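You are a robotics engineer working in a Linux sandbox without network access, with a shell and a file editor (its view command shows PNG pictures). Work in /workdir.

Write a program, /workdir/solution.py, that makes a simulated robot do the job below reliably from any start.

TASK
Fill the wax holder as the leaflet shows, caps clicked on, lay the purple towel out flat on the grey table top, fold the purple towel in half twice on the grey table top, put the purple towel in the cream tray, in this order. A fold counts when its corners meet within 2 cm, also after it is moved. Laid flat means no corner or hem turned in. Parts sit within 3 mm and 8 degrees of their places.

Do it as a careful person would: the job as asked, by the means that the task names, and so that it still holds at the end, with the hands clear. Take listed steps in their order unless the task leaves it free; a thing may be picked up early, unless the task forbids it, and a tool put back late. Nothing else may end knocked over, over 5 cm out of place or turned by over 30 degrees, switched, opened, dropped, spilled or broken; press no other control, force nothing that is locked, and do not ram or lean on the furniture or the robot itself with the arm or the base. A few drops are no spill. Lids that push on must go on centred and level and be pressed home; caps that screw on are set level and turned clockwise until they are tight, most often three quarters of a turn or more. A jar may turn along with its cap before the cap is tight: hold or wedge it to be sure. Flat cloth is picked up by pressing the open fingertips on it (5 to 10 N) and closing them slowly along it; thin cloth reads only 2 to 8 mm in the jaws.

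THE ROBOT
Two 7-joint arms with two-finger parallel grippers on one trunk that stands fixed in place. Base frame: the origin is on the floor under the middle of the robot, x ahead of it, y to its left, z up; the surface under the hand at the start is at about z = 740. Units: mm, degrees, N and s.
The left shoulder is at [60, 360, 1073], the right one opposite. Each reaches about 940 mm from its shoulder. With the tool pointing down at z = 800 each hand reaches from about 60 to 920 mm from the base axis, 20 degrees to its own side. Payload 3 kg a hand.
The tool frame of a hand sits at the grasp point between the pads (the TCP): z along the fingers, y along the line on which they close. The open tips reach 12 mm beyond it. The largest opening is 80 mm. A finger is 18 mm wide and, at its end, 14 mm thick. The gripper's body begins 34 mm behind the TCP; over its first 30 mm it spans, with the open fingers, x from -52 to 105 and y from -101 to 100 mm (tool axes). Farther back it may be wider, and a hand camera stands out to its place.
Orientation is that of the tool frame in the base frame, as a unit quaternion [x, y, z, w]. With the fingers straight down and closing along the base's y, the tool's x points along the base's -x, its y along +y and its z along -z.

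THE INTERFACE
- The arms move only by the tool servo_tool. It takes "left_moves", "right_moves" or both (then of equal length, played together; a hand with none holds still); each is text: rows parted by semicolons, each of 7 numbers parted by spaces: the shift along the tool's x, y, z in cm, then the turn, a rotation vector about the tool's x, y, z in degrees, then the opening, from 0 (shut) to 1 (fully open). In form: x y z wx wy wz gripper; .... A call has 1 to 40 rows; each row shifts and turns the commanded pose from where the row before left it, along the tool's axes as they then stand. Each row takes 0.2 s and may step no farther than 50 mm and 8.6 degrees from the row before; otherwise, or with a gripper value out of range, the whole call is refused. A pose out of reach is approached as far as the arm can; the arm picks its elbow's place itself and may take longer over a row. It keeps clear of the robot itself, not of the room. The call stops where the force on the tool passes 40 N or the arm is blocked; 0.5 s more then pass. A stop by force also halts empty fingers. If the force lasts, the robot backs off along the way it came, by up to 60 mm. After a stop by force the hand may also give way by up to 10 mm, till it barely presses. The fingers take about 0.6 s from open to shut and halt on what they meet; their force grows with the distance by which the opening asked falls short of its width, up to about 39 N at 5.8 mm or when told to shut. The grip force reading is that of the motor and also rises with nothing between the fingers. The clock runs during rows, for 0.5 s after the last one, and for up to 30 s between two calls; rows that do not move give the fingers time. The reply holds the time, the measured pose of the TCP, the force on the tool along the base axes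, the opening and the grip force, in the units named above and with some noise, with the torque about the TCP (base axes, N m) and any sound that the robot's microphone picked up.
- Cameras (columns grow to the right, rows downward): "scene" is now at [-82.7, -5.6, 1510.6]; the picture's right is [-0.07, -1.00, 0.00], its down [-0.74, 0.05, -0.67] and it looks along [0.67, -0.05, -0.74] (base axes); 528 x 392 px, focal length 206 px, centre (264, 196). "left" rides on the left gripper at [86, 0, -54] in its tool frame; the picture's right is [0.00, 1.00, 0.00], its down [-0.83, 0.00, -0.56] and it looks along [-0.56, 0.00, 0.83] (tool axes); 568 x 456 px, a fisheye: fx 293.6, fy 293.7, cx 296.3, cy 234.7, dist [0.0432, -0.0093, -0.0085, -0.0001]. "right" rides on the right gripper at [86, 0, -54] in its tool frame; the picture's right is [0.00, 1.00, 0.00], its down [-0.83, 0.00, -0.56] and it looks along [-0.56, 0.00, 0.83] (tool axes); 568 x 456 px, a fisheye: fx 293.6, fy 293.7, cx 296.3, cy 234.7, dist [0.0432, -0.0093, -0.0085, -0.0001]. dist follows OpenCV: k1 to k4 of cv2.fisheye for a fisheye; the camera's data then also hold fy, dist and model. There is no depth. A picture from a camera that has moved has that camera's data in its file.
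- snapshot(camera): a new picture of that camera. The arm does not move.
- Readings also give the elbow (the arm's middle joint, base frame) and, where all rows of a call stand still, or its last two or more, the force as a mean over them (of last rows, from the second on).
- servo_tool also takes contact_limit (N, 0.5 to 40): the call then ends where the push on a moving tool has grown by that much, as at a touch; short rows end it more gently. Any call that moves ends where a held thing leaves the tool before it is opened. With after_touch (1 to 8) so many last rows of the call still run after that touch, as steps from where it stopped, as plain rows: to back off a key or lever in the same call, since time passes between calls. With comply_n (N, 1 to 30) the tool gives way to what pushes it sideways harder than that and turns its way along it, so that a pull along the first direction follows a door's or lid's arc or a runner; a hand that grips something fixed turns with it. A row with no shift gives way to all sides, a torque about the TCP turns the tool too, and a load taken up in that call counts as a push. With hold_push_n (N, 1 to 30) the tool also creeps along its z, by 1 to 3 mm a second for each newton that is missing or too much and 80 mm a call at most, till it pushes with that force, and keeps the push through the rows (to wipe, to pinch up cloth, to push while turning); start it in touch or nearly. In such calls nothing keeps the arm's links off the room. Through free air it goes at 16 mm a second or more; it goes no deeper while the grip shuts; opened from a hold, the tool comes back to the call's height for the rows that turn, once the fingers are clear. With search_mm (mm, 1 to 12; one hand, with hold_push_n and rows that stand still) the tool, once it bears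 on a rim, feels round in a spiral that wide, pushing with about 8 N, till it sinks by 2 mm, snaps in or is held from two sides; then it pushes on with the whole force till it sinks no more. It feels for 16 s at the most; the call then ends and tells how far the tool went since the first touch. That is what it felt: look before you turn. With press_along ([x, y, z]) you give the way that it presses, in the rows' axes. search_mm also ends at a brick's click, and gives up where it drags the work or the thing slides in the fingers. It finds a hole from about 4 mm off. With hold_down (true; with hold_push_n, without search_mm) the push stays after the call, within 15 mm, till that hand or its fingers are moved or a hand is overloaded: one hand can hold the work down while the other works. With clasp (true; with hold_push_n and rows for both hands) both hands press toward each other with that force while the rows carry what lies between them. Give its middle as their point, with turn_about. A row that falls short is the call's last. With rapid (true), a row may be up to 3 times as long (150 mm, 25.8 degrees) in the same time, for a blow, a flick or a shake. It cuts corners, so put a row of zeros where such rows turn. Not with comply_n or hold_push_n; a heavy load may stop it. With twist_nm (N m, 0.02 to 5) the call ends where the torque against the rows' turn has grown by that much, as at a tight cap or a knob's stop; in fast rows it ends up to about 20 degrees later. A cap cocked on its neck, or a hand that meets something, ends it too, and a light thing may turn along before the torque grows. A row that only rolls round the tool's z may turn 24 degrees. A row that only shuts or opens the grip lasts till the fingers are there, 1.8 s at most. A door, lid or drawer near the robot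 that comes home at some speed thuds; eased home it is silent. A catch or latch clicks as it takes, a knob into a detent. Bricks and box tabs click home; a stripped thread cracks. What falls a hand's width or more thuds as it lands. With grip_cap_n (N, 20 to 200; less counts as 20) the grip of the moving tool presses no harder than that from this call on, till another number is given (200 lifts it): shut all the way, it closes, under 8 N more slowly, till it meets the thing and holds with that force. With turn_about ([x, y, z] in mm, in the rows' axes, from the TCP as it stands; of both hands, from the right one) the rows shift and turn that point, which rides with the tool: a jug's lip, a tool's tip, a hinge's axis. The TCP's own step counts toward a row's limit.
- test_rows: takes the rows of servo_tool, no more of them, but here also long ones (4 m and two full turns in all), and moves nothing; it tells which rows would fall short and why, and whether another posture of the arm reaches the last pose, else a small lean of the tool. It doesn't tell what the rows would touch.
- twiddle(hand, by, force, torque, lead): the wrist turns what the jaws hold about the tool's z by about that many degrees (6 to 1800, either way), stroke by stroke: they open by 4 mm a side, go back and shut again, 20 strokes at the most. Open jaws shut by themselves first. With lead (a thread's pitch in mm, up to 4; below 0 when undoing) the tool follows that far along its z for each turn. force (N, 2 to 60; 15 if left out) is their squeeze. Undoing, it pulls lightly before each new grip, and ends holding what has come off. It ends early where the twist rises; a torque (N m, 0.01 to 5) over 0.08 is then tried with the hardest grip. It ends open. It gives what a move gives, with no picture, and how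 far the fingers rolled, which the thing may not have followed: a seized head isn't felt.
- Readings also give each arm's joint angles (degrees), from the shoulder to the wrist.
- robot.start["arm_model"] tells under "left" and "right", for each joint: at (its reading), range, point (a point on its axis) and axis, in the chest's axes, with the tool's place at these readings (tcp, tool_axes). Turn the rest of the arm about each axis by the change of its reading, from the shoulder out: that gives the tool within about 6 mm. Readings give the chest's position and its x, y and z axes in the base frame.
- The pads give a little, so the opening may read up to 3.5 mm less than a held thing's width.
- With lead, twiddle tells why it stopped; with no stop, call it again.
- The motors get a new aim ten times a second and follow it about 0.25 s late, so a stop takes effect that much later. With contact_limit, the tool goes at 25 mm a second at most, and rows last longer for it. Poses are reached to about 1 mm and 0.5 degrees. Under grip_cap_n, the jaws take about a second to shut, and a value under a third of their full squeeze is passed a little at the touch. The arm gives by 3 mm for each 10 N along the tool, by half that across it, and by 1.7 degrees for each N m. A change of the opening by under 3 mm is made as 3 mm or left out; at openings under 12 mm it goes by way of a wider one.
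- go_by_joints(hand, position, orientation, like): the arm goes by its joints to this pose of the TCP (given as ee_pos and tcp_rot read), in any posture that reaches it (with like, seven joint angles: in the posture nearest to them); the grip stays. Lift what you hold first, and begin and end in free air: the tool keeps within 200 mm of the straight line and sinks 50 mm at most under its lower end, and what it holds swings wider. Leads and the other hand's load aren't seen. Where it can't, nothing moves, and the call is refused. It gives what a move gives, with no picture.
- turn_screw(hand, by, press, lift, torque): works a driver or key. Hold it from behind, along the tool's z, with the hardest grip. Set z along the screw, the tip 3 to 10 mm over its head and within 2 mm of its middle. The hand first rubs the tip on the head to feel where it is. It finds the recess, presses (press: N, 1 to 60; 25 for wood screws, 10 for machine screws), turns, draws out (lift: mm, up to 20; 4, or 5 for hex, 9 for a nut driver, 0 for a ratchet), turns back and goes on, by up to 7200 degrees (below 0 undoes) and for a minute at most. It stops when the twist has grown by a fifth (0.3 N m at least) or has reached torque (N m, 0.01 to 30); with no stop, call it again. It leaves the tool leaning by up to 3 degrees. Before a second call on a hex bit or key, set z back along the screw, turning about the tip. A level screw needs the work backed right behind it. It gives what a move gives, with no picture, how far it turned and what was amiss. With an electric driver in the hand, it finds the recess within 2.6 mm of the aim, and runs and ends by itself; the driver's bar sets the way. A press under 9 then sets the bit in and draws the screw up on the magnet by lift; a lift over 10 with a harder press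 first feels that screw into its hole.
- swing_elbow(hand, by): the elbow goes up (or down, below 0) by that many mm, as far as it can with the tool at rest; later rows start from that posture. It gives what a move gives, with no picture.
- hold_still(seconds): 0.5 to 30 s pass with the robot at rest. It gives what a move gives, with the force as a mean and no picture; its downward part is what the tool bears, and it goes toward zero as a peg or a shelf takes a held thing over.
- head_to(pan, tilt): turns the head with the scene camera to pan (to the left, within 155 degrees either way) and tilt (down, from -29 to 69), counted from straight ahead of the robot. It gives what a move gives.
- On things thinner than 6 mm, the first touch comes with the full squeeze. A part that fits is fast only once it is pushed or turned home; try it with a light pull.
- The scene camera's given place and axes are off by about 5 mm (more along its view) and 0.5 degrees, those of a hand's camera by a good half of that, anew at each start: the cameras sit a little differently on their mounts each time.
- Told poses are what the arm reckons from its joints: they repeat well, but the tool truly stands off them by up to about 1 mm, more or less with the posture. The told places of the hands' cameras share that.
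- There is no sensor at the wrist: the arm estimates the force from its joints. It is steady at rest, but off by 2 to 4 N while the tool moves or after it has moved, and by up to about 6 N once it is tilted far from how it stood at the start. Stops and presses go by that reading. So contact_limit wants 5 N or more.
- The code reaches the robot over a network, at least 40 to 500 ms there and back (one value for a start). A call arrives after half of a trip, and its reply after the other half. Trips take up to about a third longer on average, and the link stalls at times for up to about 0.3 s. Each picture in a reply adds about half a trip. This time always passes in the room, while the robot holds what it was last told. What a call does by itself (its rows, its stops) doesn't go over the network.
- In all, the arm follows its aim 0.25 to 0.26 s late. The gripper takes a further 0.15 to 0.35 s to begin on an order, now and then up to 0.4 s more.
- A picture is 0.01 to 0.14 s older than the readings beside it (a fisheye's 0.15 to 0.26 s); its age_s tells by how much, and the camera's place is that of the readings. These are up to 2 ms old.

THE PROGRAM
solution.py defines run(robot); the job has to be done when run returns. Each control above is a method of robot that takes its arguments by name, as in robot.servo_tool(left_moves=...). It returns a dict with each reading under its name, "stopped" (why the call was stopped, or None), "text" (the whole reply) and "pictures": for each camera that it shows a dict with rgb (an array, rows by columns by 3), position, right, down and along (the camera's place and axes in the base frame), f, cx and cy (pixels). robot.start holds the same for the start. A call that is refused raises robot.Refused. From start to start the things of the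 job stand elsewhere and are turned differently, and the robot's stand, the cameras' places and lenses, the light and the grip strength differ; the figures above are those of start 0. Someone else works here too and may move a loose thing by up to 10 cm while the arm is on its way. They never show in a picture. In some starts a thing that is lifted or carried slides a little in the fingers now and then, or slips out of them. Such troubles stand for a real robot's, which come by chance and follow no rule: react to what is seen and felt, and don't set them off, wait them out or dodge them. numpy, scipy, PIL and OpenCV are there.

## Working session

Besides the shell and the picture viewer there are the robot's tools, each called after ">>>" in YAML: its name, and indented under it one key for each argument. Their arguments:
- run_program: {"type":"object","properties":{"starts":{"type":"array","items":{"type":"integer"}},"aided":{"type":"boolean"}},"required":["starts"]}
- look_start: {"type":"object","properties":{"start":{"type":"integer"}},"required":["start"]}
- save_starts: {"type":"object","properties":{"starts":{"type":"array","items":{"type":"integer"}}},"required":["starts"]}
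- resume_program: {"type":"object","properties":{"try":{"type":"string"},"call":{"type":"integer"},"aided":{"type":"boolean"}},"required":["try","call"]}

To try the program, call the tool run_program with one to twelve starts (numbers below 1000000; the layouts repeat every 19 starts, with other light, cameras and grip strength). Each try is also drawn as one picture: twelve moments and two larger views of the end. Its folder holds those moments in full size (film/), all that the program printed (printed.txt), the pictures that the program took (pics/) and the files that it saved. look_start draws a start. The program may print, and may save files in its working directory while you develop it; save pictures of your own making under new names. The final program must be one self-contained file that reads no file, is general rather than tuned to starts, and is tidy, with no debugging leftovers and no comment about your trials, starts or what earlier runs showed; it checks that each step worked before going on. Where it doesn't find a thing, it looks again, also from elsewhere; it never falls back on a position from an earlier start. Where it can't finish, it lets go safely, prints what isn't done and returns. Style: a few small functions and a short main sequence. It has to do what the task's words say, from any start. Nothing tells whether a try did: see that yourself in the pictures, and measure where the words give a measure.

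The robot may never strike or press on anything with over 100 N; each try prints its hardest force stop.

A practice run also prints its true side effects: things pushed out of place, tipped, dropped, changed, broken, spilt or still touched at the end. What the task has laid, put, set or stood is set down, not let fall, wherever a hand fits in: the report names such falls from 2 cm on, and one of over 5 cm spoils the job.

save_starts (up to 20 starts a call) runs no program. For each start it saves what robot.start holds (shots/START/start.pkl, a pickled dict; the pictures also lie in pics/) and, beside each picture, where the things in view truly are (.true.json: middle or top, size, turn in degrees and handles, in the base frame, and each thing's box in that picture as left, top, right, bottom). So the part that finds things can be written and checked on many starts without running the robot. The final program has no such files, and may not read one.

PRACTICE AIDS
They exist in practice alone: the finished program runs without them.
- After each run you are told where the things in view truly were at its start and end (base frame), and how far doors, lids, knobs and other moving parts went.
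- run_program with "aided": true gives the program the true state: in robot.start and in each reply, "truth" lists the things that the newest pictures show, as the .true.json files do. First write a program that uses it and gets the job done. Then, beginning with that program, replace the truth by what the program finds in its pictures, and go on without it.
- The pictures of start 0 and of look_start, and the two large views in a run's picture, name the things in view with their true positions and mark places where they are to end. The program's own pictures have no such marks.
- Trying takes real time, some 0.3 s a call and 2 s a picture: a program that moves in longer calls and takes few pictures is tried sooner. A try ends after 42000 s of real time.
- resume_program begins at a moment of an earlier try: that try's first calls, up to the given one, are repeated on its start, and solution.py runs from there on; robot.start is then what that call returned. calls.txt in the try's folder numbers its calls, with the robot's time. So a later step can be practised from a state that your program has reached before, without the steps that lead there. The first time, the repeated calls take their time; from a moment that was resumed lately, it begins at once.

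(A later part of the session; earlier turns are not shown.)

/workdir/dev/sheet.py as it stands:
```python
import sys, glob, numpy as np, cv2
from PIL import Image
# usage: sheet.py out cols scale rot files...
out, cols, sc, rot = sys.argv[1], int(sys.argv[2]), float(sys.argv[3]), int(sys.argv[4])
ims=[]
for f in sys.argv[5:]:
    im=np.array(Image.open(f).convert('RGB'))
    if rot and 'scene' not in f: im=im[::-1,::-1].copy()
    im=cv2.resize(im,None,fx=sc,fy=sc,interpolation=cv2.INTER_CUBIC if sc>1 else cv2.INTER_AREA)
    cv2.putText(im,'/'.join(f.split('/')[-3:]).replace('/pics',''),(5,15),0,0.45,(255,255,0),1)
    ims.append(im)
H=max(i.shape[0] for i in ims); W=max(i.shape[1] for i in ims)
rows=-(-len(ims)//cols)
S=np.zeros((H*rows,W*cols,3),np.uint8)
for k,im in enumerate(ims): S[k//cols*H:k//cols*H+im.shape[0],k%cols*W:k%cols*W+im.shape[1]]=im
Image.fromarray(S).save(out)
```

View /workdir/dev/a.png

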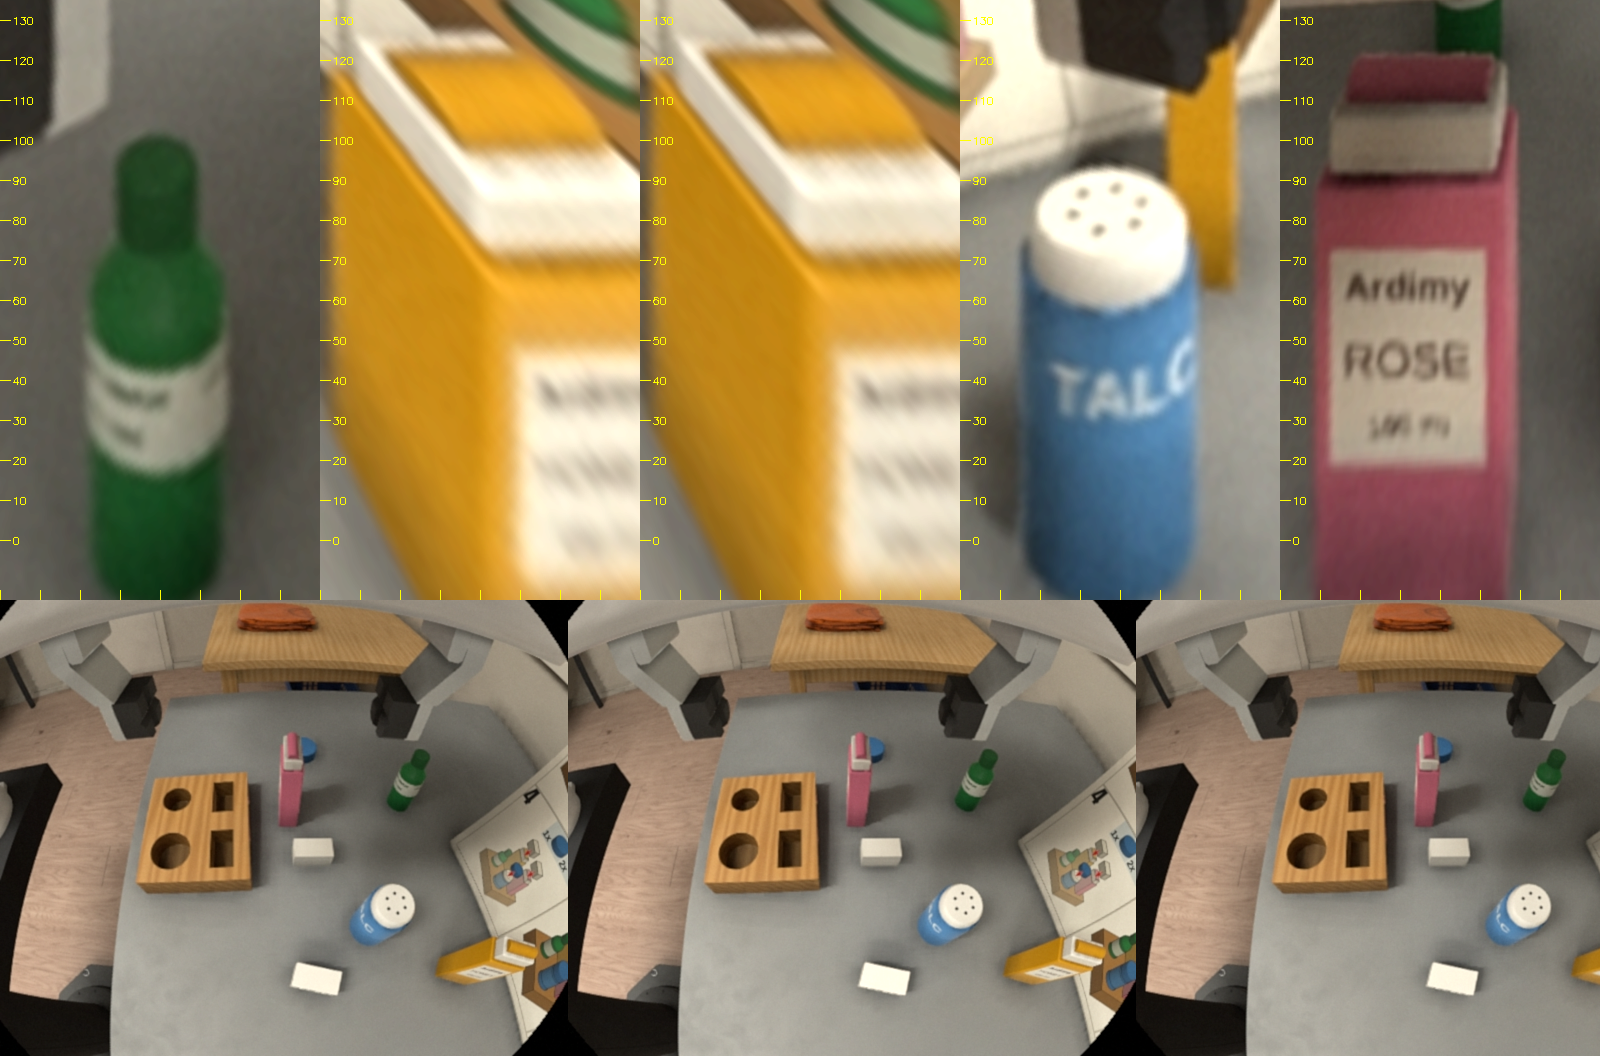

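```bash
mkdir -p /workdir/src && cd /workdir && cat > src/a_core.py <<'EOF'
"""Fill the wax holder, then lay the towel flat, fold it twice and put it in the tray.

Lengths are in mm and angles in degrees, in the robot's base frame.
"""
from collections import namedtuple
from itertools import product

import cv2
import numpy as np
from scipy import ndimage
from scipy.optimize import least_squares
from scipy.spatial.transform import Rotation

TABLE = 740.0
UP = np.array([0.0, 0.0, 1.0])
DOWN = Rotation.from_quat([0, 1, 0, 0])
SIDE = {"left": 1, "right": -1}
SHOULDER = {hand: np.array([60.0, 360.0 * side, 1073.0]) for hand, side in SIDE.items()}


class Failed(Exception):
    """A step that could not be done."""


# ---------------------------------------------------------------- geometry

def about(axis, angle):
    return Rotation.from_euler(axis, angle, degrees=True)


def facing(yaw=0.0, tilt=0.0, roll=0.0):
    """Fingers down and turned by yaw; tilt swings them away from the camera, roll to the tool's y."""
    return about("z", yaw) * DOWN * about("y", -tilt) * about("x", -roll)


def unit(v):
    return np.asarray(v, float) / np.linalg.norm(v)


def at(xy, z):
    return np.array([xy[0], xy[1], z], float)


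def heading(v):
    return np.degrees(np.arctan2(v[1], v[0]))


def wrap(angle, period=360.0):
    return (angle + period / 2) % period - period / 2


def lean_and_yaw(hand, pos, rot):
    """Split an orientation into a lean and the yaw that lies within the wrist's range."""
    axis = rot.apply(UP)
    lean = np.cross(-UP, axis)
    lean *= np.arctan2(np.linalg.norm(lean), -axis[2]) / (np.linalg.norm(lean) + 1e-12)
    yaw = heading((Rotation.from_rotvec(-lean) * rot).apply([-1, 0, 0]))
    middle = heading(pos - SHOULDER[hand]) - 45 * SIDE[hand]
    return lean, middle + wrap(yaw - middle)


# ---------------------------------------------------------------- arms

Way = namedtuple("Way", "pos rot opening", defaults=(None, None, None))


class Rig:
    """The robot, with its latest readings and the corrections for its hand cameras."""

    def __init__(self, robot):
        self.robot = robot
        self.now = robot.start
        self.opening = {hand: self.width(hand) for hand in SIDE}
        self.mount = {hand: np.zeros(6) for hand in SIDE}

    def pos(self, hand):
        return np.array(self.now[hand + "_ee_pos"], float)

    def rot(self, hand):
        return Rotation.from_quat(self.now[hand + "_tcp_rot"])

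    def width(self, hand):
        return self.now[hand + "_grip_width"]

    def force(self, hand):
        return np.array(self.now[hand + "_contact_force"], float)

    def path(self, hand, ways, step, turn):
        """Poses, one for each row, that lead from the hand's pose through the ways."""
        poses = [Way(self.pos(hand), self.rot(hand), self.opening[hand])]
        for way in ways:
            last = poses[-1]
            way = Way(*(old if new is None else new for old, new in zip(last, way)))
            lean, yaw = lean_and_yaw(hand, last.pos, last.rot)
            to_lean, to_yaw = lean_and_yaw(hand, way.pos, way.rot)
            angle = abs(to_yaw - yaw) + np.degrees(np.linalg.norm(to_lean - lean))
            rows = int(np.ceil(max(np.linalg.norm(way.pos - last.pos) / step, angle / turn, 1)))
            for s in np.arange(1, rows + 1) / rows:
                rot = Rotation.from_rotvec(lean + s * (to_lean - lean)) * facing(yaw + s * (to_yaw - yaw))
                poses.append(Way(last.pos + s * (way.pos - last.pos), rot, way.opening))
        return poses[1:]

    def rows(self, hand, poses):
        pos, rot, rows = self.pos(hand), self.rot(hand), []
        for pose in poses:
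            shift = rot.inv().apply(pose.pos - pos) / 10
            turn = (rot.inv() * pose.rot).as_rotvec(degrees=True)
            rows.append(" ".join("%.4f" % v for v in (*shift, *turn, np.clip(pose.opening / 80, 0, 1))))
            pos, rot = pose.pos, pose.rot
        return "; ".join(rows)

    def move(self, ways, step=40, turn=8, **limits):
        """Play the ways of one or both hands; tell whether all of them were reached."""
        goals = {hand: self.path(hand, ways[hand], step, turn) for hand in ways}
        count = max(map(len, goals.values()))
        for poses in goals.values():
            poses += poses[-1:] * (count - len(poses))
        for first in range(0, count, 40):
            part = {hand: poses[first:first + 40] for hand, poses in goals.items()}
            self.now = self.robot.servo_tool(
                **{hand + "_moves": self.rows(hand, part[hand]) for hand in part}, **limits)
            self.opening.update({hand: part[hand][-1].opening for hand in part})
            if self.now["stopped"] or not all(self.near(hand, part[hand][-1]) for hand in part):
                return False
        return True

    def near(self, hand, pose):
        off = (self.rot(hand).inv() * pose.rot).magnitude()
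        return np.linalg.norm(self.pos(hand) - pose.pos) < 8 and np.degrees(off) < 4

    def stay(self, hands, opening=None, rows=1, **limits):
        """Rows that stand still, to work the jaws or to press."""
        for hand in hands:
            self.opening[hand] = self.opening[hand] if opening is None else opening
        self.now = self.robot.servo_tool(**{
            hand + "_moves": "; ".join(["0 0 0 0 0 0 %.4f" % min(self.opening[hand] / 80, 1)] * rows)
            for hand in hands}, **limits)
        return not self.now["stopped"]
EOF
cat > dev/hook.py <<'EOF'


# ================================================================ dev hooks
import os, time, pickle
VERB = False
def run_no(): return int(os.getcwd().split('/')[-1].split('_')[0])
def start_no(): return int(os.getcwd().split('start')[-1].split('_')[0])
def r1(v): return str(np.round(np.asarray(v, float), 1).tolist()).replace(' ', '')
TRUTH = {}
class Spy:
    def __init__(s, robot): s.r = robot; s.start = robot.start; s.Refused = robot.Refused; s.n = 0; s.note(robot.start); s.log = open('log.txt', 'w')
    def note(s, r):
        seen = {}
        for t in r.get('truth', []) or []: seen.setdefault(t['name'], []).append(t)
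        TRUTH.update(seen); s.seen = seen
    def __getattr__(s, name):
        f = getattr(s.r, name)
        def call(**kw):
            r = f(**kw); s.n += 1
            if name == 'snapshot': s.note(r)
            known = ('time', 'left_', 'right_', 'chest', 'head pan', 'left joints', 'right joints', 'stops so far')
            e = [l for l in r['text'].split('\n') if not l.startswith(known)]
            line = '%d %s %s' % (s.n, name, {k: v for k, v in kw.items() if not k.endswith('moves')})
            for h in ('left', 'right'):
                if h + '_moves' in kw and h + '_ee_pos' in r:
                    line += ' | %s n%d %s F%s w%s/%s j%s' % (h[0], kw[h + '_moves'].count(';') + 1, r1(r[h + '_ee_pos']), r1(r[h + '_contact_force']), r[h + '_grip_width'], r[h + '_gripper_force'], str(np.round(r[h + '_joint angles']).astype(int).tolist()).replace(' ', ''))
            line += ' t%s %s' % (r.get('time'), e if name != 'snapshot' else '')
            s.log.write(line + '\n'); s.log.flush()
            if VERB: print(line)
            return r
        return call
def say(rig, *a):
    print(*a); rig.robot.log.write('   # ' + ' '.join(map(str, a)) + '\n')
EOF
cat > dev/e16.py <<'EOF'
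def run(robot):
    rig = Rig(Spy(robot)); L = 'left'
    r = robot.test_rows(left_moves=rig.rows(L, [Way(np.array([920., 232, 757]), facing(0, 0), 80)])); print(r)
    r = robot.test_rows(left_moves=rig.rows(L, rig.path(L, [Way(np.array([920., 232, 857]), facing(-180, -35), 80), Way(np.array([920., 232, 757]))], 200, 45))); print(r)
    r = robot.test_rows(left_moves=rig.rows(L, rig.path(L, [Way(np.array([302., 458, 900]), facing(0, 0), 80), Way(np.array([302., 458, 820]))], 200, 45))); print(r)
    def T(n, i=0): return TRUTH[n][i]
    def look(p):
        rig.move({L: [Way(at(p, 960), facing(0, -20), 80)]}); rig.robot.snapshot(camera=L)
    look((600, 300))
    H = T('wooden holder'); RH = about('z', H['yaw']); h0 = at(H['centre'], 0)
    def job(t, zg, w, goal, gyaw, tilt, seat, cap=False, off=(0, 0)):
        p = at(t['centre'], TABLE + zg)
        yaw = wrap(t['yaw'] + 45, 180) - 45 if gyaw is not None else 0
        R = facing(yaw, tilt)
        rig.move({L: [Way(at(rig.pos(L), 960)), Way(at(p, 960), R, w + 20), Way(p + 50 * UP)]})
        rig.robot.snapshot(camera=L)
        rig.move({L: [Way(p, R)]}, contact_limit=8)
        rig.stay([L], 0, grip_cap_n=30)
        rig.robot.snapshot(camera=L)
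        g = h0 + RH.apply([*goal, 0]) + [*off, 0]
        S = facing(-90 if gyaw is not None else 0, tilt)
        rig.move({L: [Way(at(p, 890 + zg), R), Way(at(g, 890 + zg), S), Way(at(g, seat + zg + 35), S)]})
        rig.robot.snapshot(camera=L)
        rig.move({L: [Way(at(g, seat + zg - 3), S)]}, contact_limit=6)
        say(rig, t['name'], 'stopped at', r1(rig.pos(L) - at(g, seat + zg)))
        rig.stay([L], 0, rows=3, hold_push_n=25 if cap else 10, search_mm=5, press_along=list(S.inv().apply(-UP)))
        say(rig, t['name'], 'pushed to', r1(rig.pos(L) - at(g, seat + zg)), r1(rig.force(L)))
        rig.robot.snapshot(camera=L)
        rig.stay([L], w + 10)
        rig.move({L: [Way(at(rig.pos(L), 960))]})
        rig.robot.snapshot(camera=L)
        say(rig, [(x['centre'], x['yaw'], x['tilt'], x['foot_top_z']) for x in TRUTH[t['name']]], T('wooden holder')['centre'])
    caps = list(TRUTH['cartridge cap'])
    job(T('yellow wax cartridge'), 93, 23, (-36, 32), 0, 0, 746)
    job(T('pink wax cartridge'), 93, 23, (36, 32), 0, 0, 746, off=(2.5, 2))
    job(T('blue talc shaker'), 66, 44, (36, -26), None, 15, 746)
    job(T('green oil bottle'), 88, 20, (-36, -26), None, 10, 746, off=(-2.5, 2))
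    job(T('talc cap'), 16, 44, (36, -26), None, 10, 746 + 66, True)
    job(caps[0], 18, 23, (-36, 32), 0, 0, 846, True)
    job(caps[1], 18, 23, (36, 32), 0, 0, 846, True, off=(1.5, -2))
    look((500, 300))
EOF
cat src/a_core.py dev/hook.py dev/e16.py > solution.py
```

```text
(no output)
```

>>> run_program:
  starts: [0]
  aided: true

```text
start 0: the program ran to its end; ended at 221 s after 98 calls; force stops 1, the hardest at 45 N; side effects: none; picture: runs/028_start0/film.png
truly, at the start (base frame, mm): wooden holder middle [481.0, 319.0, 757.0], turned -90.0 degrees; yellow wax cartridge middle [759.0, 122.0, 800.0], turned 152.0 degrees; pink wax cartridge middle [592.0, 348.0, 800.0], turned -95.0 degrees; green oil bottle middle [751.0, 357.0, 788.0], turned -103.0 degrees; blue talc shaker middle [667.0, 192.0, 780.0], turned 85.0 degrees; cartridge cap middle [614.0, 282.0, 753.0], turned -4.0 degrees; cartridge cap middle [600.0, 142.0, 753.0], turned -19.0 degrees; talc cap middle [625.0, 460.0, 748.0], turned -159.0 degrees; purple towel middle [575.0, -109.0, 766.0], its own corners [[517.0, -181.0, 743.0], [609.0, -105.0, 742.0], [653.0, 21.0, 756.0], [438.0, -98.0, 744.0]], 27% lying open; grey table top top [760.0, -50.0, 740.0], turned -90.0 degrees; cream tray inside top [565.0, -385.0, 744.0], turned -90.0 degrees; cream tray middle [565.0, -385.0, 754.0], turned -90.0 degrees; waxing leaflet middle [933.0, 91.0, 873.0], turned -82.0 degrees
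truly, at the end (base frame, mm): wooden holder middle [483.0, 337.0, 757.0], turned -93.0 degrees; yellow wax cartridge middle [516.0, 371.0, 806.0], turned 87.0 degrees; pink wax cartridge middle [514.0, 299.0, 806.0], turned -93.0 degrees; green oil bottle middle [475.0, 365.0, 809.0], turned -110.0 degrees; blue talc shaker middle [698.0, 139.0, 762.0], turned 30.0 degrees; cartridge cap middle [614.0, 282.0, 753.0], turned -4.0 degrees; cartridge cap middle [612.0, 134.0, 751.0], turned -69.0 degrees; talc cap middle [455.0, 303.0, 754.0], turned -138.0 degrees; purple towel middle [575.0, -109.0, 766.0], its own corners [[517.0, -181.0, 743.0], [609.0, -105.0, 742.0], [653.0, 21.0, 756.0], [438.0, -98.0, 744.0]], 27% lying open; grey table top top [760.0, -50.0, 740.0], turned -90.0 degrees; cream tray inside top [565.0, -385.0, 744.0], turned -90.0 degrees; cream tray middle [565.0, -385.0, 754.0], turned -90.0 degrees
': [44.0, 23.0, 26.0], 'yaw': -4.0, 'tilt': 0, 'foot_top_z': [740.0, 766.0]}, {'name': 'cartridge cap', 'centre': [600.0, 142.0, 753.0], 'size': [44.0, 23.0, 26.0], 'yaw': -19.0, 'tilt': 0, 'foot_top_z': [740.0, 766.0]}, {'name': 'talc cap', 'centre': [625.0, 460.0, 748.0], 'size': [44.0, 44.0, 17.0], 'yaw': -159.0, 'tilt': 0, 'foot_top_z': [740.0, 757.0]}, {'name': 'purple towel', 'centre': [575.0, -109.0, 766.0], 'corners': [[671.0, -133.0, 756.0], [653.0, 21.0, 756.0], [438.0, -98.0, 744.0], [531.0, -189.0, 771.0]], 'top_z': 827.0, 'own_corners': [[517.0, -181.0, 743.0], [609.0, -105.0, 742.0], [653.0, 21.0, 756.0], [438.0, -98.0, 744.0]], 'lies_open': 0.27}, {'name': 'grey table top', 'top': [760.0, -50.0, 740.0], 'size': [1380.0, 730.0], 'yaw': -90.0}, {'name': 'cream tray inside', 'top': [565.0, -385.0, 744.0], 'size': [229.0, 269.0], 'yaw':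 -90.0}, {'name': 'cream tray', 'centre': [565.0, -385.0, 754.0], 'size': [235.0, 275.0, 28.0], 'yaw': -90.0, 'tilt': 0, 'foot_top_z': [740.0, 768.0]}, {'name': 'waxing leaflet', 'centre': [933.0, 91.0, 873.0], 'size': [420.0, 193.0, 265.0], 'yaw': -82.0, 'tilt': 0, 'foot_top_z': [740.0, 1005.0]}], 'pictures': {}}
yellow wax cartridge stopped at [0.4,-0.4,-0.1]
yellow wax cartridge pushed to [4.6,-2.8,-1.1] [-0.4,3.5,7.6]
[([517.0, 351.0, 806.0], 90.0, 0, [746.0, 866.0])] [485.0, 317.0, 757.0]
pink wax cartridge stopped at [0.5,-0.3,27.8]
pink wax cartridge pushed to [2.2,-4.7,-0.4] [-0.9,0.3,-1.2]
[([517.0, 281.0, 806.0], -90.0, 0, [746.0, 866.0])] [485.0, 317.0, 757.0]
blue talc shaker stopped at [70.8,-30.8,47.1]
blue talc shaker pushed to [72.5,-31.2,23.2] [0.1,0.0,0.8]
[([698.0, 139.0, 762.0], 30.0, 90, [731.0, 793.0])] [481.0, 319.0, 757.0]
green oil bottle stopped at [0.7,0.7,27.1]
green oil bottle pushed to [-2.6,2.2,29.5] [-1.6,-6.1,10.1]
[([471.0, 345.0, 808.0], -108.0, 32, [757.0, 859.0])] [479.0, 317.0, 757.0]
talc cap stopped at [0.6,0.8,-3.1]
talc cap pushed to [2.6,6.0,-40.2] [-3.2,-1.7,7.3]
[([458.0, 288.0, 754.0], -160.0, 0, [746.0, 763.0])] [486.0, 321.0, 757.0]
cartridge cap stopped at [0.8,0.4,14.6]
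cartridge cap pushed to [-3.2,4.2,14.9] [-0.4,-3.0,7.8]
[([614.0, 282.0, 753.0], -4.0, 0, [740.0, 766.0]), ([600.0, 142.0, 753.0], -19.0, 0, [740.0, 766.0])] [486.0, 321.0, 757.0]
cartridge cap stopped at [2.6,-2.8,-1.3]
cartridge cap pushed to [7.0,-14.3,-5.9] [2.1,-0.1,8.9]
[([614.0, 282.0, 753.0], -4.0, 0, [740.0, 766.0]), ([612.0, 134.0, 751.0], -69.0, 90, [740.0, 763.0])] [483.0, 337.0, 757.0]
```

```bash
cd /workdir && python3 - <<'EOF'
import ast
for l in open('runs/028_start0/printed.txt').read().split('\n')[:3]:
    d=ast.literal_eval(l); print({k:v for k,v in d.items() if k not in('truth',)})
EOF
sed -n '2,60p' runs/028_start0/log.txt | grep -v snapshot | cut -c1-420
```

```text
{'stopped': None, 'text': 'left hand would fall short: row 1 (row 1: the arm is stretched; short by 82.0 mm and 0.0 degrees; no clear posture reaches the last pose from here)', 'left hand would fall short': 'row 1 (row 1: the arm is stretched; short by 82.0 mm and 0.0 degrees; no clear posture reaches the last pose from here)', 'pictures': {}}
{'stopped': None, 'text': 'every row is in reach', 'every row is in reach': '', 'pictures': {}}
{'stopped': None, 'text': 'every row is in reach', 'every row is in reach': '', 'pictures': {}}
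3 servo_tool {} | l n9 [759.3,122.1,882.0] F[0.1,-0.9,0.3] w43.1/0.1 j[14,46,6,77,-6,57,-7] t4.2 []
5 servo_tool {'contact_limit': 8} | l n2 [759.4,122.7,833.1] F[-0.6,-0.4,0.1] w43.1/0.0 j[14,51,6,78,-6,52,-6] t7.1 []
6 servo_tool {'grip_cap_n': 30} | l n1 [759.4,122.9,832.8] F[-0.4,-0.3,0.2] w22.9/27.3 j[14,51,6,78,-6,52,-6] t8.6 []
8 servo_tool {} | l n16 [512.1,354.2,875.3] F[-0.7,0.8,0.1] w22.9/27.1 j[-5,5,6,147,-1,29,-89] t12.5 []
10 servo_tool {'contact_limit': 6} | l n1 [513.4,354.6,838.9] F[-0.6,-1.3,0.5] w22.9/27.5 j[-5,11,5,146,-3,23,-87] t15.1 ["stopped in row 1 (left hand): the force on the tool changed by as much as was asked; the commanded pose now lies on the row's line, as far along as the tool got"]
   # yellow wax cartridge stopped at [0.4,-0.4,-0.1]
11 servo_tool {'hold_push_n': 10, 'search_mm': 5, 'press_along': [np.float64(0.0), np.float64(0.0), np.float64(1.0)]} | l n3 [517.6,352.2,837.9] F[-0.4,3.5,7.6] w22.9/27.2 j[-5,12,5,146,-4,23,-86] t32.2 ['the left tool went since the first touch: [4.1, -2.9, -1.0]']
   # yellow wax cartridge pushed to [4.6,-2.8,-1.1] [-0.4,3.5,7.6]
13 servo_tool {} | l n1 [517.5,352.2,837.8] F[-0.3,-0.6,-0.2] w32.9/0.1 j[-5,12,5,146,-4,23,-86] t34.4 []
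14 servo_tool {} | l n4 [516.8,351.5,957.2] F[0.8,-1.1,-0.2] w32.9/0.0 j[-5,-6,6,144,0,42,-89] t35.7 []
   # [([517.0, 351.0, 806.0], 90.0, 0, [746.0, 866.0])] [485.0, 317.0, 757.0]
16 servo_tool {} | l n5 [592.1,348.0,882.4] F[-0.5,0.1,0.6] w43.1/0.0 j[-4,14,6,131,-2,35,-92] t37.4 []
18 servo_tool {'contact_limit': 8} | l n2 [592.1,348.0,833.7] F[-0.2,-0.6,-0.1] w43.1/0.0 j[-4,21,5,131,-4,29,-91] t40.1 []
19 servo_tool {'grip_cap_n': 30} | l n1 [591.6,348.0,832.8] F[0.8,-0.5,-0.1] w22.9/27.7 j[-4,21,5,131,-4,28,-91] t41.7 []
21 servo_tool {} | l n10 [514.9,284.9,873.9] F[-0.5,-0.8,-0.9] w22.9/26.9 j[-1,6,10,145,-2,28,-80] t44.5 []
23 servo_tool {'contact_limit': 6} | l n1 [516.0,284.7,866.8] F[-0.9,-1.0,1.0] w22.9/28.0 j[-1,8,10,145,-2,27,-79] t45.9 ["stopped in row 1 (left hand): the force on the tool changed by as much as was asked; the commanded pose now lies on the row's line, as far along as the tool got"]
   # pink wax cartridge stopped at [0.5,-0.3,27.8]
24 servo_tool {'hold_push_n': 10, 'search_mm': 5, 'press_along': [np.float64(0.0), np.float64(0.0), np.float64(1.0)]} | l n3 [517.7,280.3,838.6] F[-0.9,0.3,-1.2] w22.9/27.2 j[-1,12,10,144,-4,23,-78] t52.2 ['the left tool went since the first touch: [1.4, -4.1, -28.1]', 'stopped in row 3 (left hand): it sank and bears again, or is held from two sides; the commanded pose is now the measured one']
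   # pink wax cartridge pushed to [2.2,-4.7,-0.4] [-0.9,0.3,-1.2]
26 servo_tool {} | l n1 [517.7,280.4,838.6] F[-0.8,0.4,-0.9] w32.9/0.0 j[-1,12,10,144,-4,23,-78] t53.3 []
27 servo_tool {} | l n4 [516.9,280.8,959.8] F[-1.0,-0.5,0.5] w32.9/0.0 j[-1,-5,11,143,2,42,-82] t54.7 []
   # [([517.0, 281.0, 806.0], -90.0, 0, [746.0, 866.0])] [485.0, 317.0, 757.0]
29 servo_tool {} | l n18 [667.7,191.4,855.6] F[-1.3,-0.5,0.0] w63.9/0.0 j[12,28,3,120,-16,19,29] t59.0 []
31 servo_tool {'contact_limit': 8} | l n2 [666.3,192.1,806.2] F[-0.5,-0.5,0.4] w63.9/0.0 j[13,34,1,118,-18,14,31] t61.6 []
32 servo_tool {'grip_cap_n': 30} | l n1 [666.4,192.3,806.1] F[-0.1,-0.7,0.2] w43.4/26.3 j[13,34,1,118,-18,14,31] t63.2 []
34 servo_tool {} | l n13 [662.0,193.9,954.8] F[-0.5,0.5,-0.3] w29.4/0.0 j[10,16,6,121,-11,29,25] t64.8 ['stopped in row 5 (left hand): the held thing left the tool; the commanded pose is now the measured one']
36 servo_tool {'contact_limit': 6} | l n7 [525.8,252.2,859.1] F[-1.0,-0.9,0.2] w0.0/30.0 j[11,10,-1,150,-23,6,33] t73.0 ["stopped in row 5 (left hand): the force on the tool changed by as much as was asked; the commanded pose now lies on the row's line, as far along as the tool got"]
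   # blue talc shaker stopped at [70.8,-30.8,47.1]
37 servo_tool {'hold_push_n': 10, 'search_mm': 5, 'press_along': [np.float64(0.25881904510252074), np.float64(0.0), np.float64(0.9659258262890682)]} | l n3 [527.5,251.8,835.2] F[0.1,0.0,0.8] w0.0/30.7 j[13,14,-3,148,-25,5,33] t76.5 ['the left tool went since the first touch: [0.5, -0.4, -6.9]', 'stopped in row 3 (left hand): it sank and bears again, or is held from two sides; the commanded pose is now the measured on
   # blue talc shaker pushed to [72.5,-31.2,23.2] [0.1,0.0,0.8]
39 servo_tool {} | l n1 [528.0,252.3,835.2] F[0.3,0.4,0.3] w53.9/0.0 j[13,14,-3,148,-26,5,33] t78.1 []
40 servo_tool {} | l n4 [527.2,252.5,960.1] F[-0.3,0.0,-0.6] w53.9/0.1 j[8,-6,5,149,-8,25,18] t79.5 []
   # [([698.0, 139.0, 762.0], 30.0, 90, [731.0, 793.0])] [481.0, 319.0, 757.0]
42 servo_tool {} | l n11 [752.1,356.6,879.2] F[-0.2,-1.3,0.4] w40.0/0.1 j[0,34,0,102,-1,33,0] t82.3 []
44 servo_tool {'contact_limit': 8} | l n2 [750.5,357.0,827.0] F[-0.3,0.0,1.1] w40.0/0.0 j[0,39,0,102,-1,28,1] t85.1 []
45 servo_tool {'grip_cap_n': 30} | l n1 [750.4,356.8,827.9] F[-0.7,0.2,1.0] w22.0/27.1 j[0,39,0,102,-1,28,1] t86.7 []
47 servo_tool {} | l n15 [452.1,358.0,869.0] F[-1.1,-1.1,-0.4] w22.0/26.3 j[0,-3,1,164,0,9,0] t90.3 []
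49 servo_tool {'contact_limit': 6} | l n1 [453.2,357.7,861.1] F[-0.6,-0.6,0.9] w22.0/26.1 j[0,-1,1,164,0,8,0] t91.8 ["stopped in row 1 (left hand): the force on the tool changed by as much as was asked; the commanded pose now lies on the row's line, as far along as the tool got"]
   # green oil bottle stopped at [0.7,0.7,27.1]
50 servo_tool {'hold_push_n': 10, 'search_mm': 5, 'press_along': [np.float64(0.17364817766693033), np.float64(0.0), np.float64(0.9848077530122081)]} | l n3 [449.9,359.2,863.5] F[-1.6,-6.1,10.1] w20.1/28.6 j[1,-2,0,164,5,8,-5] t109.0 ['the left tool went since the first touch: [-4.3, 1.8, 2.5]']
```

View /workdir/runs/028_start0/film.png

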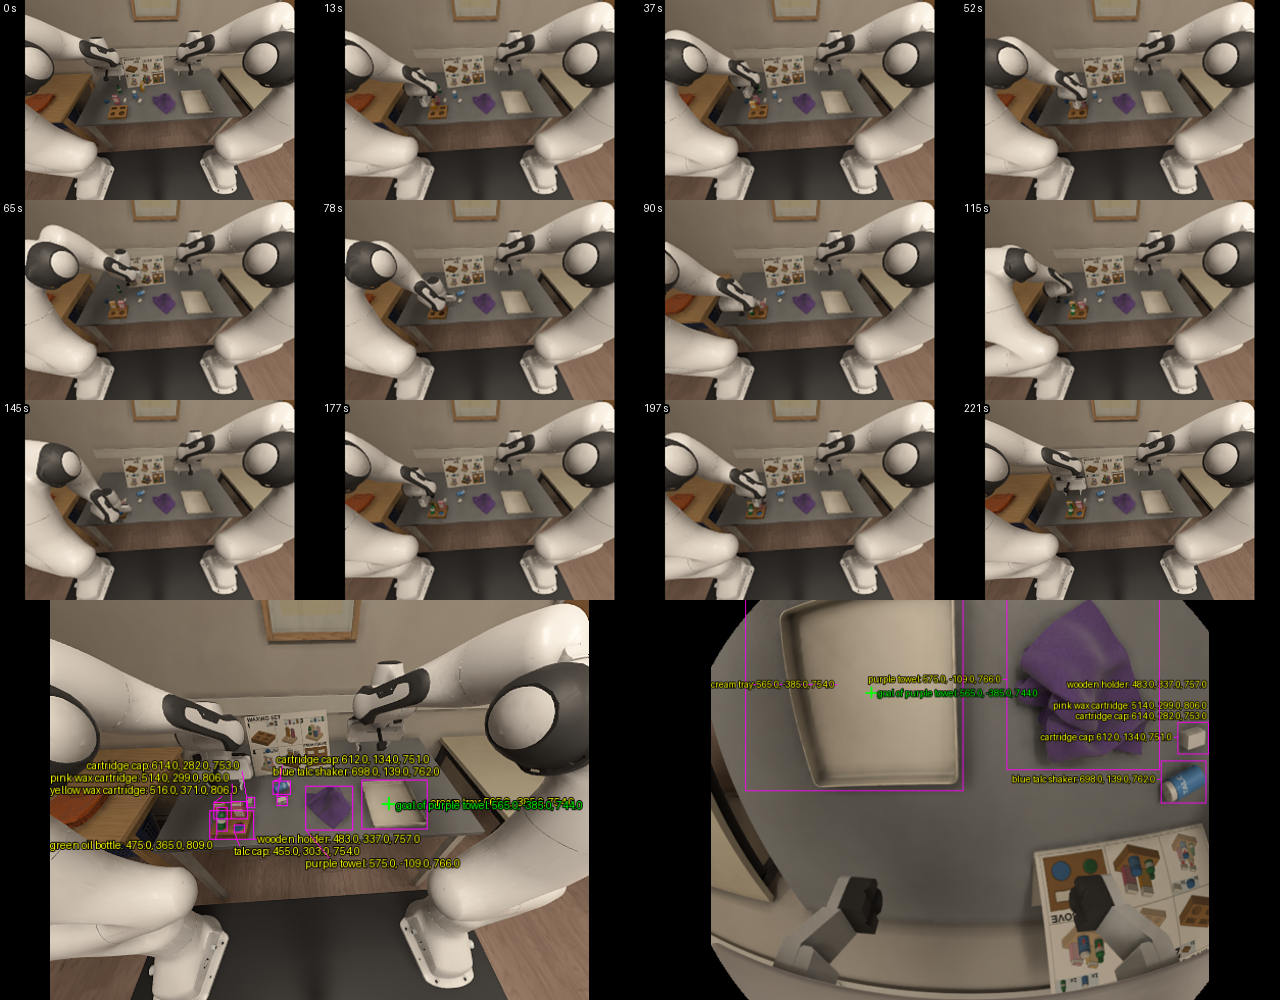

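```bash
cd /workdir && sed -n '66,125p' runs/028_start0/log.txt | grep -v snapshot | cut -c1-250 | sed 's/np.float64//g'; ls runs/028_start0/pics/*_left.png | wc -l; python3 dev/sheet.py dev/a.png 4 0.7 1 $(ls runs/028_start0/pics/*_left.png | sed -n '3,6p;13,15p;18,21p;23,24p;28,30p')
```

```text
   # [([471.0, 345.0, 808.0], -108.0, 32, [757.0, 859.0])] [479.0, 317.0, 757.0]
55 servo_tool {} | l n11 [625.1,461.7,807.1] F[-1.2,0.2,0.4] w64.2/0.1 j[-7,28,-2,128,10,14,-18] t115.2 []
57 servo_tool {'contact_limit': 8} | l n2 [624.9,459.8,755.8] F[-0.8,-0.7,0.1] w64.2/0.1 j[-9,36,0,126,11,9,-20] t118.0 []
58 servo_tool {'grip_cap_n': 30} | l n1 [624.9,460.3,756.0] F[-0.2,-0.4,-0.1] w43.4/26.5 j[-9,36,0,126,11,9,-20] t119.6 []
60 servo_tool {} | l n13 [455.3,281.8,861.6] F[-0.8,-0.3,-0.3] w43.4/26.4 j[5,0,4,162,-11,9,21] t122.9 []
62 servo_tool {'contact_limit': 6} | l n1 [455.6,283.8,824.9] F[0.1,-0.7,0.2] w43.4/26.2 j[8,8,-2,160,-24,2,30] t125.0 []
   # talc cap stopped at [0.6,0.8,-3.1]
63 servo_tool {'hold_push_n': 25, 'search_mm': 5, 'press_along': [(0.17364817766693033), (0.0), (0.9848077530122081)]} | l n3 [457.6,289.0,787.8] F[-3.2,-1.7,7.3] w43.4/25.8 j[15,17,-11,158,-29,-5,33] t144.6 ['the left t
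   # talc cap pushed to [2.6,6.0,-40.2] [-3.2,-1.7,7.3]
65 servo_tool {} | l n1 [457.4,289.0,787.8] F[-1.3,-0.4,-0.4] w54.2/0.0 j[16,17,-11,158,-29,-5,33] t146.8 []
66 servo_tool {} | l n5 [457.9,289.5,957.5] F[-0.2,-0.7,-0.3] w54.2/0.0 j[3,-18,8,160,2,28,9] t148.3 []
   # [([458.0, 288.0, 754.0], -160.0, 0, [746.0, 763.0])] [486.0, 321.0, 757.0]
68 servo_tool {} | l n9 [614.1,282.1,815.0] F[-0.3,-1.2,1.2] w43.4/0.0 j[3,27,5,124,-5,30,8] t151.1 ['stopped in row 9 (left hand): the force on the tool passed its limit at 45 N (the readings are from after the stop); the commanded pose is now the m
70 servo_tool {'contact_limit': 8} | l n2 [614.2,282.0,815.1] F[-0.4,-0.1,1.6] w43.4/0.0 j[3,27,5,124,-5,30,8] t152.3 ["stopped in row 1 (left hand): the force on the tool changed by as much as was asked; the commanded pose now lies on the row's line
71 servo_tool {'grip_cap_n': 30} | l n1 [613.7,281.7,815.6] F[0.5,0.0,2.1] w0.0/29.8 j[3,27,5,124,-5,30,8] t154.2 []
73 servo_tool {} | l n15 [513.2,355.2,898.1] F[0.1,0.4,-0.2] w0.0/30.1 j[-10,2,10,146,-1,32,-89] t157.9 []
75 servo_tool {'contact_limit': 6} | l n1 [513.8,355.4,878.6] F[-0.8,0.1,1.0] w0.0/30.9 j[-10,5,10,146,-2,29,-88] t159.9 ["stopped in row 1 (left hand): the force on the tool changed by as much as was asked; the commanded pose now lies on the row's l
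   # cartridge cap stopped at [0.8,0.4,14.6]
76 servo_tool {'hold_push_n': 25, 'search_mm': 5, 'press_along': [(0.0), (0.0), (1.0)]} | l n3 [509.8,359.2,878.9] F[-0.4,-3.0,7.8] w0.0/30.2 j[-10,4,10,147,-2,28,-89] t176.8 ['the left tool went since the first touch: [
   # cartridge cap pushed to [-3.2,4.2,14.9] [-0.4,-3.0,7.8]
78 servo_tool {} | l n1 [509.5,359.2,878.6] F[-0.1,-1.1,-0.4] w32.9/0.1 j[-10,4,10,148,-2,28,-89] t178.7 []
79 servo_tool {} | l n3 [509.6,360.2,956.4] F[-0.5,-0.3,0.0] w32.9/0.1 j[-10,-7,10,145,2,42,-91] t179.9 []
   # [([614.0, 282.0, 753.0], -4.0, 0, [740.0, 766.0]), ([600.0, 142.0, 753.0], -19.0, 0, [740.0, 766.0])] [486.0, 321.0, 757.0]
81 servo_tool {} | l n14 [601.4,142.6,807.4] F[0.0,0.1,0.9] w43.1/0.0 j[8,31,13,119,-14,31,13] t183.5 []
83 servo_tool {'contact_limit': 8} | l n2 [599.6,141.3,758.9] F[-1.0,-0.2,1.2] w43.1/0.0 j[10,38,11,118,-16,26,14] t186.2 []
84 servo_tool {'grip_cap_n': 30} | l n1 [599.8,141.4,758.1] F[-0.1,-0.6,0.3] w22.9/27.6 j[10,38,11,118,-16,26,14] t187.8 []
86 servo_tool {} | l n14 [600.0,142.5,901.3] F[0.0,-0.7,0.5] w1.9/0.2 j[6,20,17,120,-8,41,9] t189.3 ['stopped in row 4 (left hand): the held thing left the tool; the commanded pose is now the measured one']
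88 servo_tool {'contact_limit': 6} | l n9 [517.1,278.2,862.7] F[0.1,-1.4,1.4] w0.0/0.0 j[-14,9,24,144,-8,27,-73] t197.0 ["stopped in row 9 (left hand): the force on the tool changed by as much as was asked; the commanded pose now lies on the row's li
   # cartridge cap stopped at [2.6,-2.8,-1.3]
89 servo_tool {'hold_push_n': 25, 'search_mm': 5, 'press_along': [(0.0), (0.0), (1.0)]} | l n3 [521.5,266.7,858.1] F[2.1,-0.1,8.9] w0.3/0.6 j[-12,11,22,142,-11,29,-69] t214.2 ['the left tool went since the first touch: [
   # cartridge cap pushed to [7.0,-14.3,-5.9] [2.1,-0.1,8.9]
91 servo_tool {} | l n1 [521.3,266.8,857.8] F[-0.4,-0.7,0.1] w32.9/0.1 j[-12,11,22,142,-11,29,-69] t216.0 []
92 servo_tool {} | l n3 [520.6,267.9,956.6] F[0.7,0.5,0.1] w32.9/0.0 j[-13,-3,24,140,0,44,-78] t217.2 []
   # [([614.0, 282.0, 753.0], -4.0, 0, [740.0, 766.0]), ([612.0, 134.0, 751.0], -69.0, 90, [740.0, 763.0])] [483.0, 337.0, 757.0]
94 servo_tool {} | l n14 [499.9,299.9,960.2] F[0.2,-0.7,0.5] w80.0/0.1 j[-15,2,22,131,2,67,6] t220.6 []
38
```

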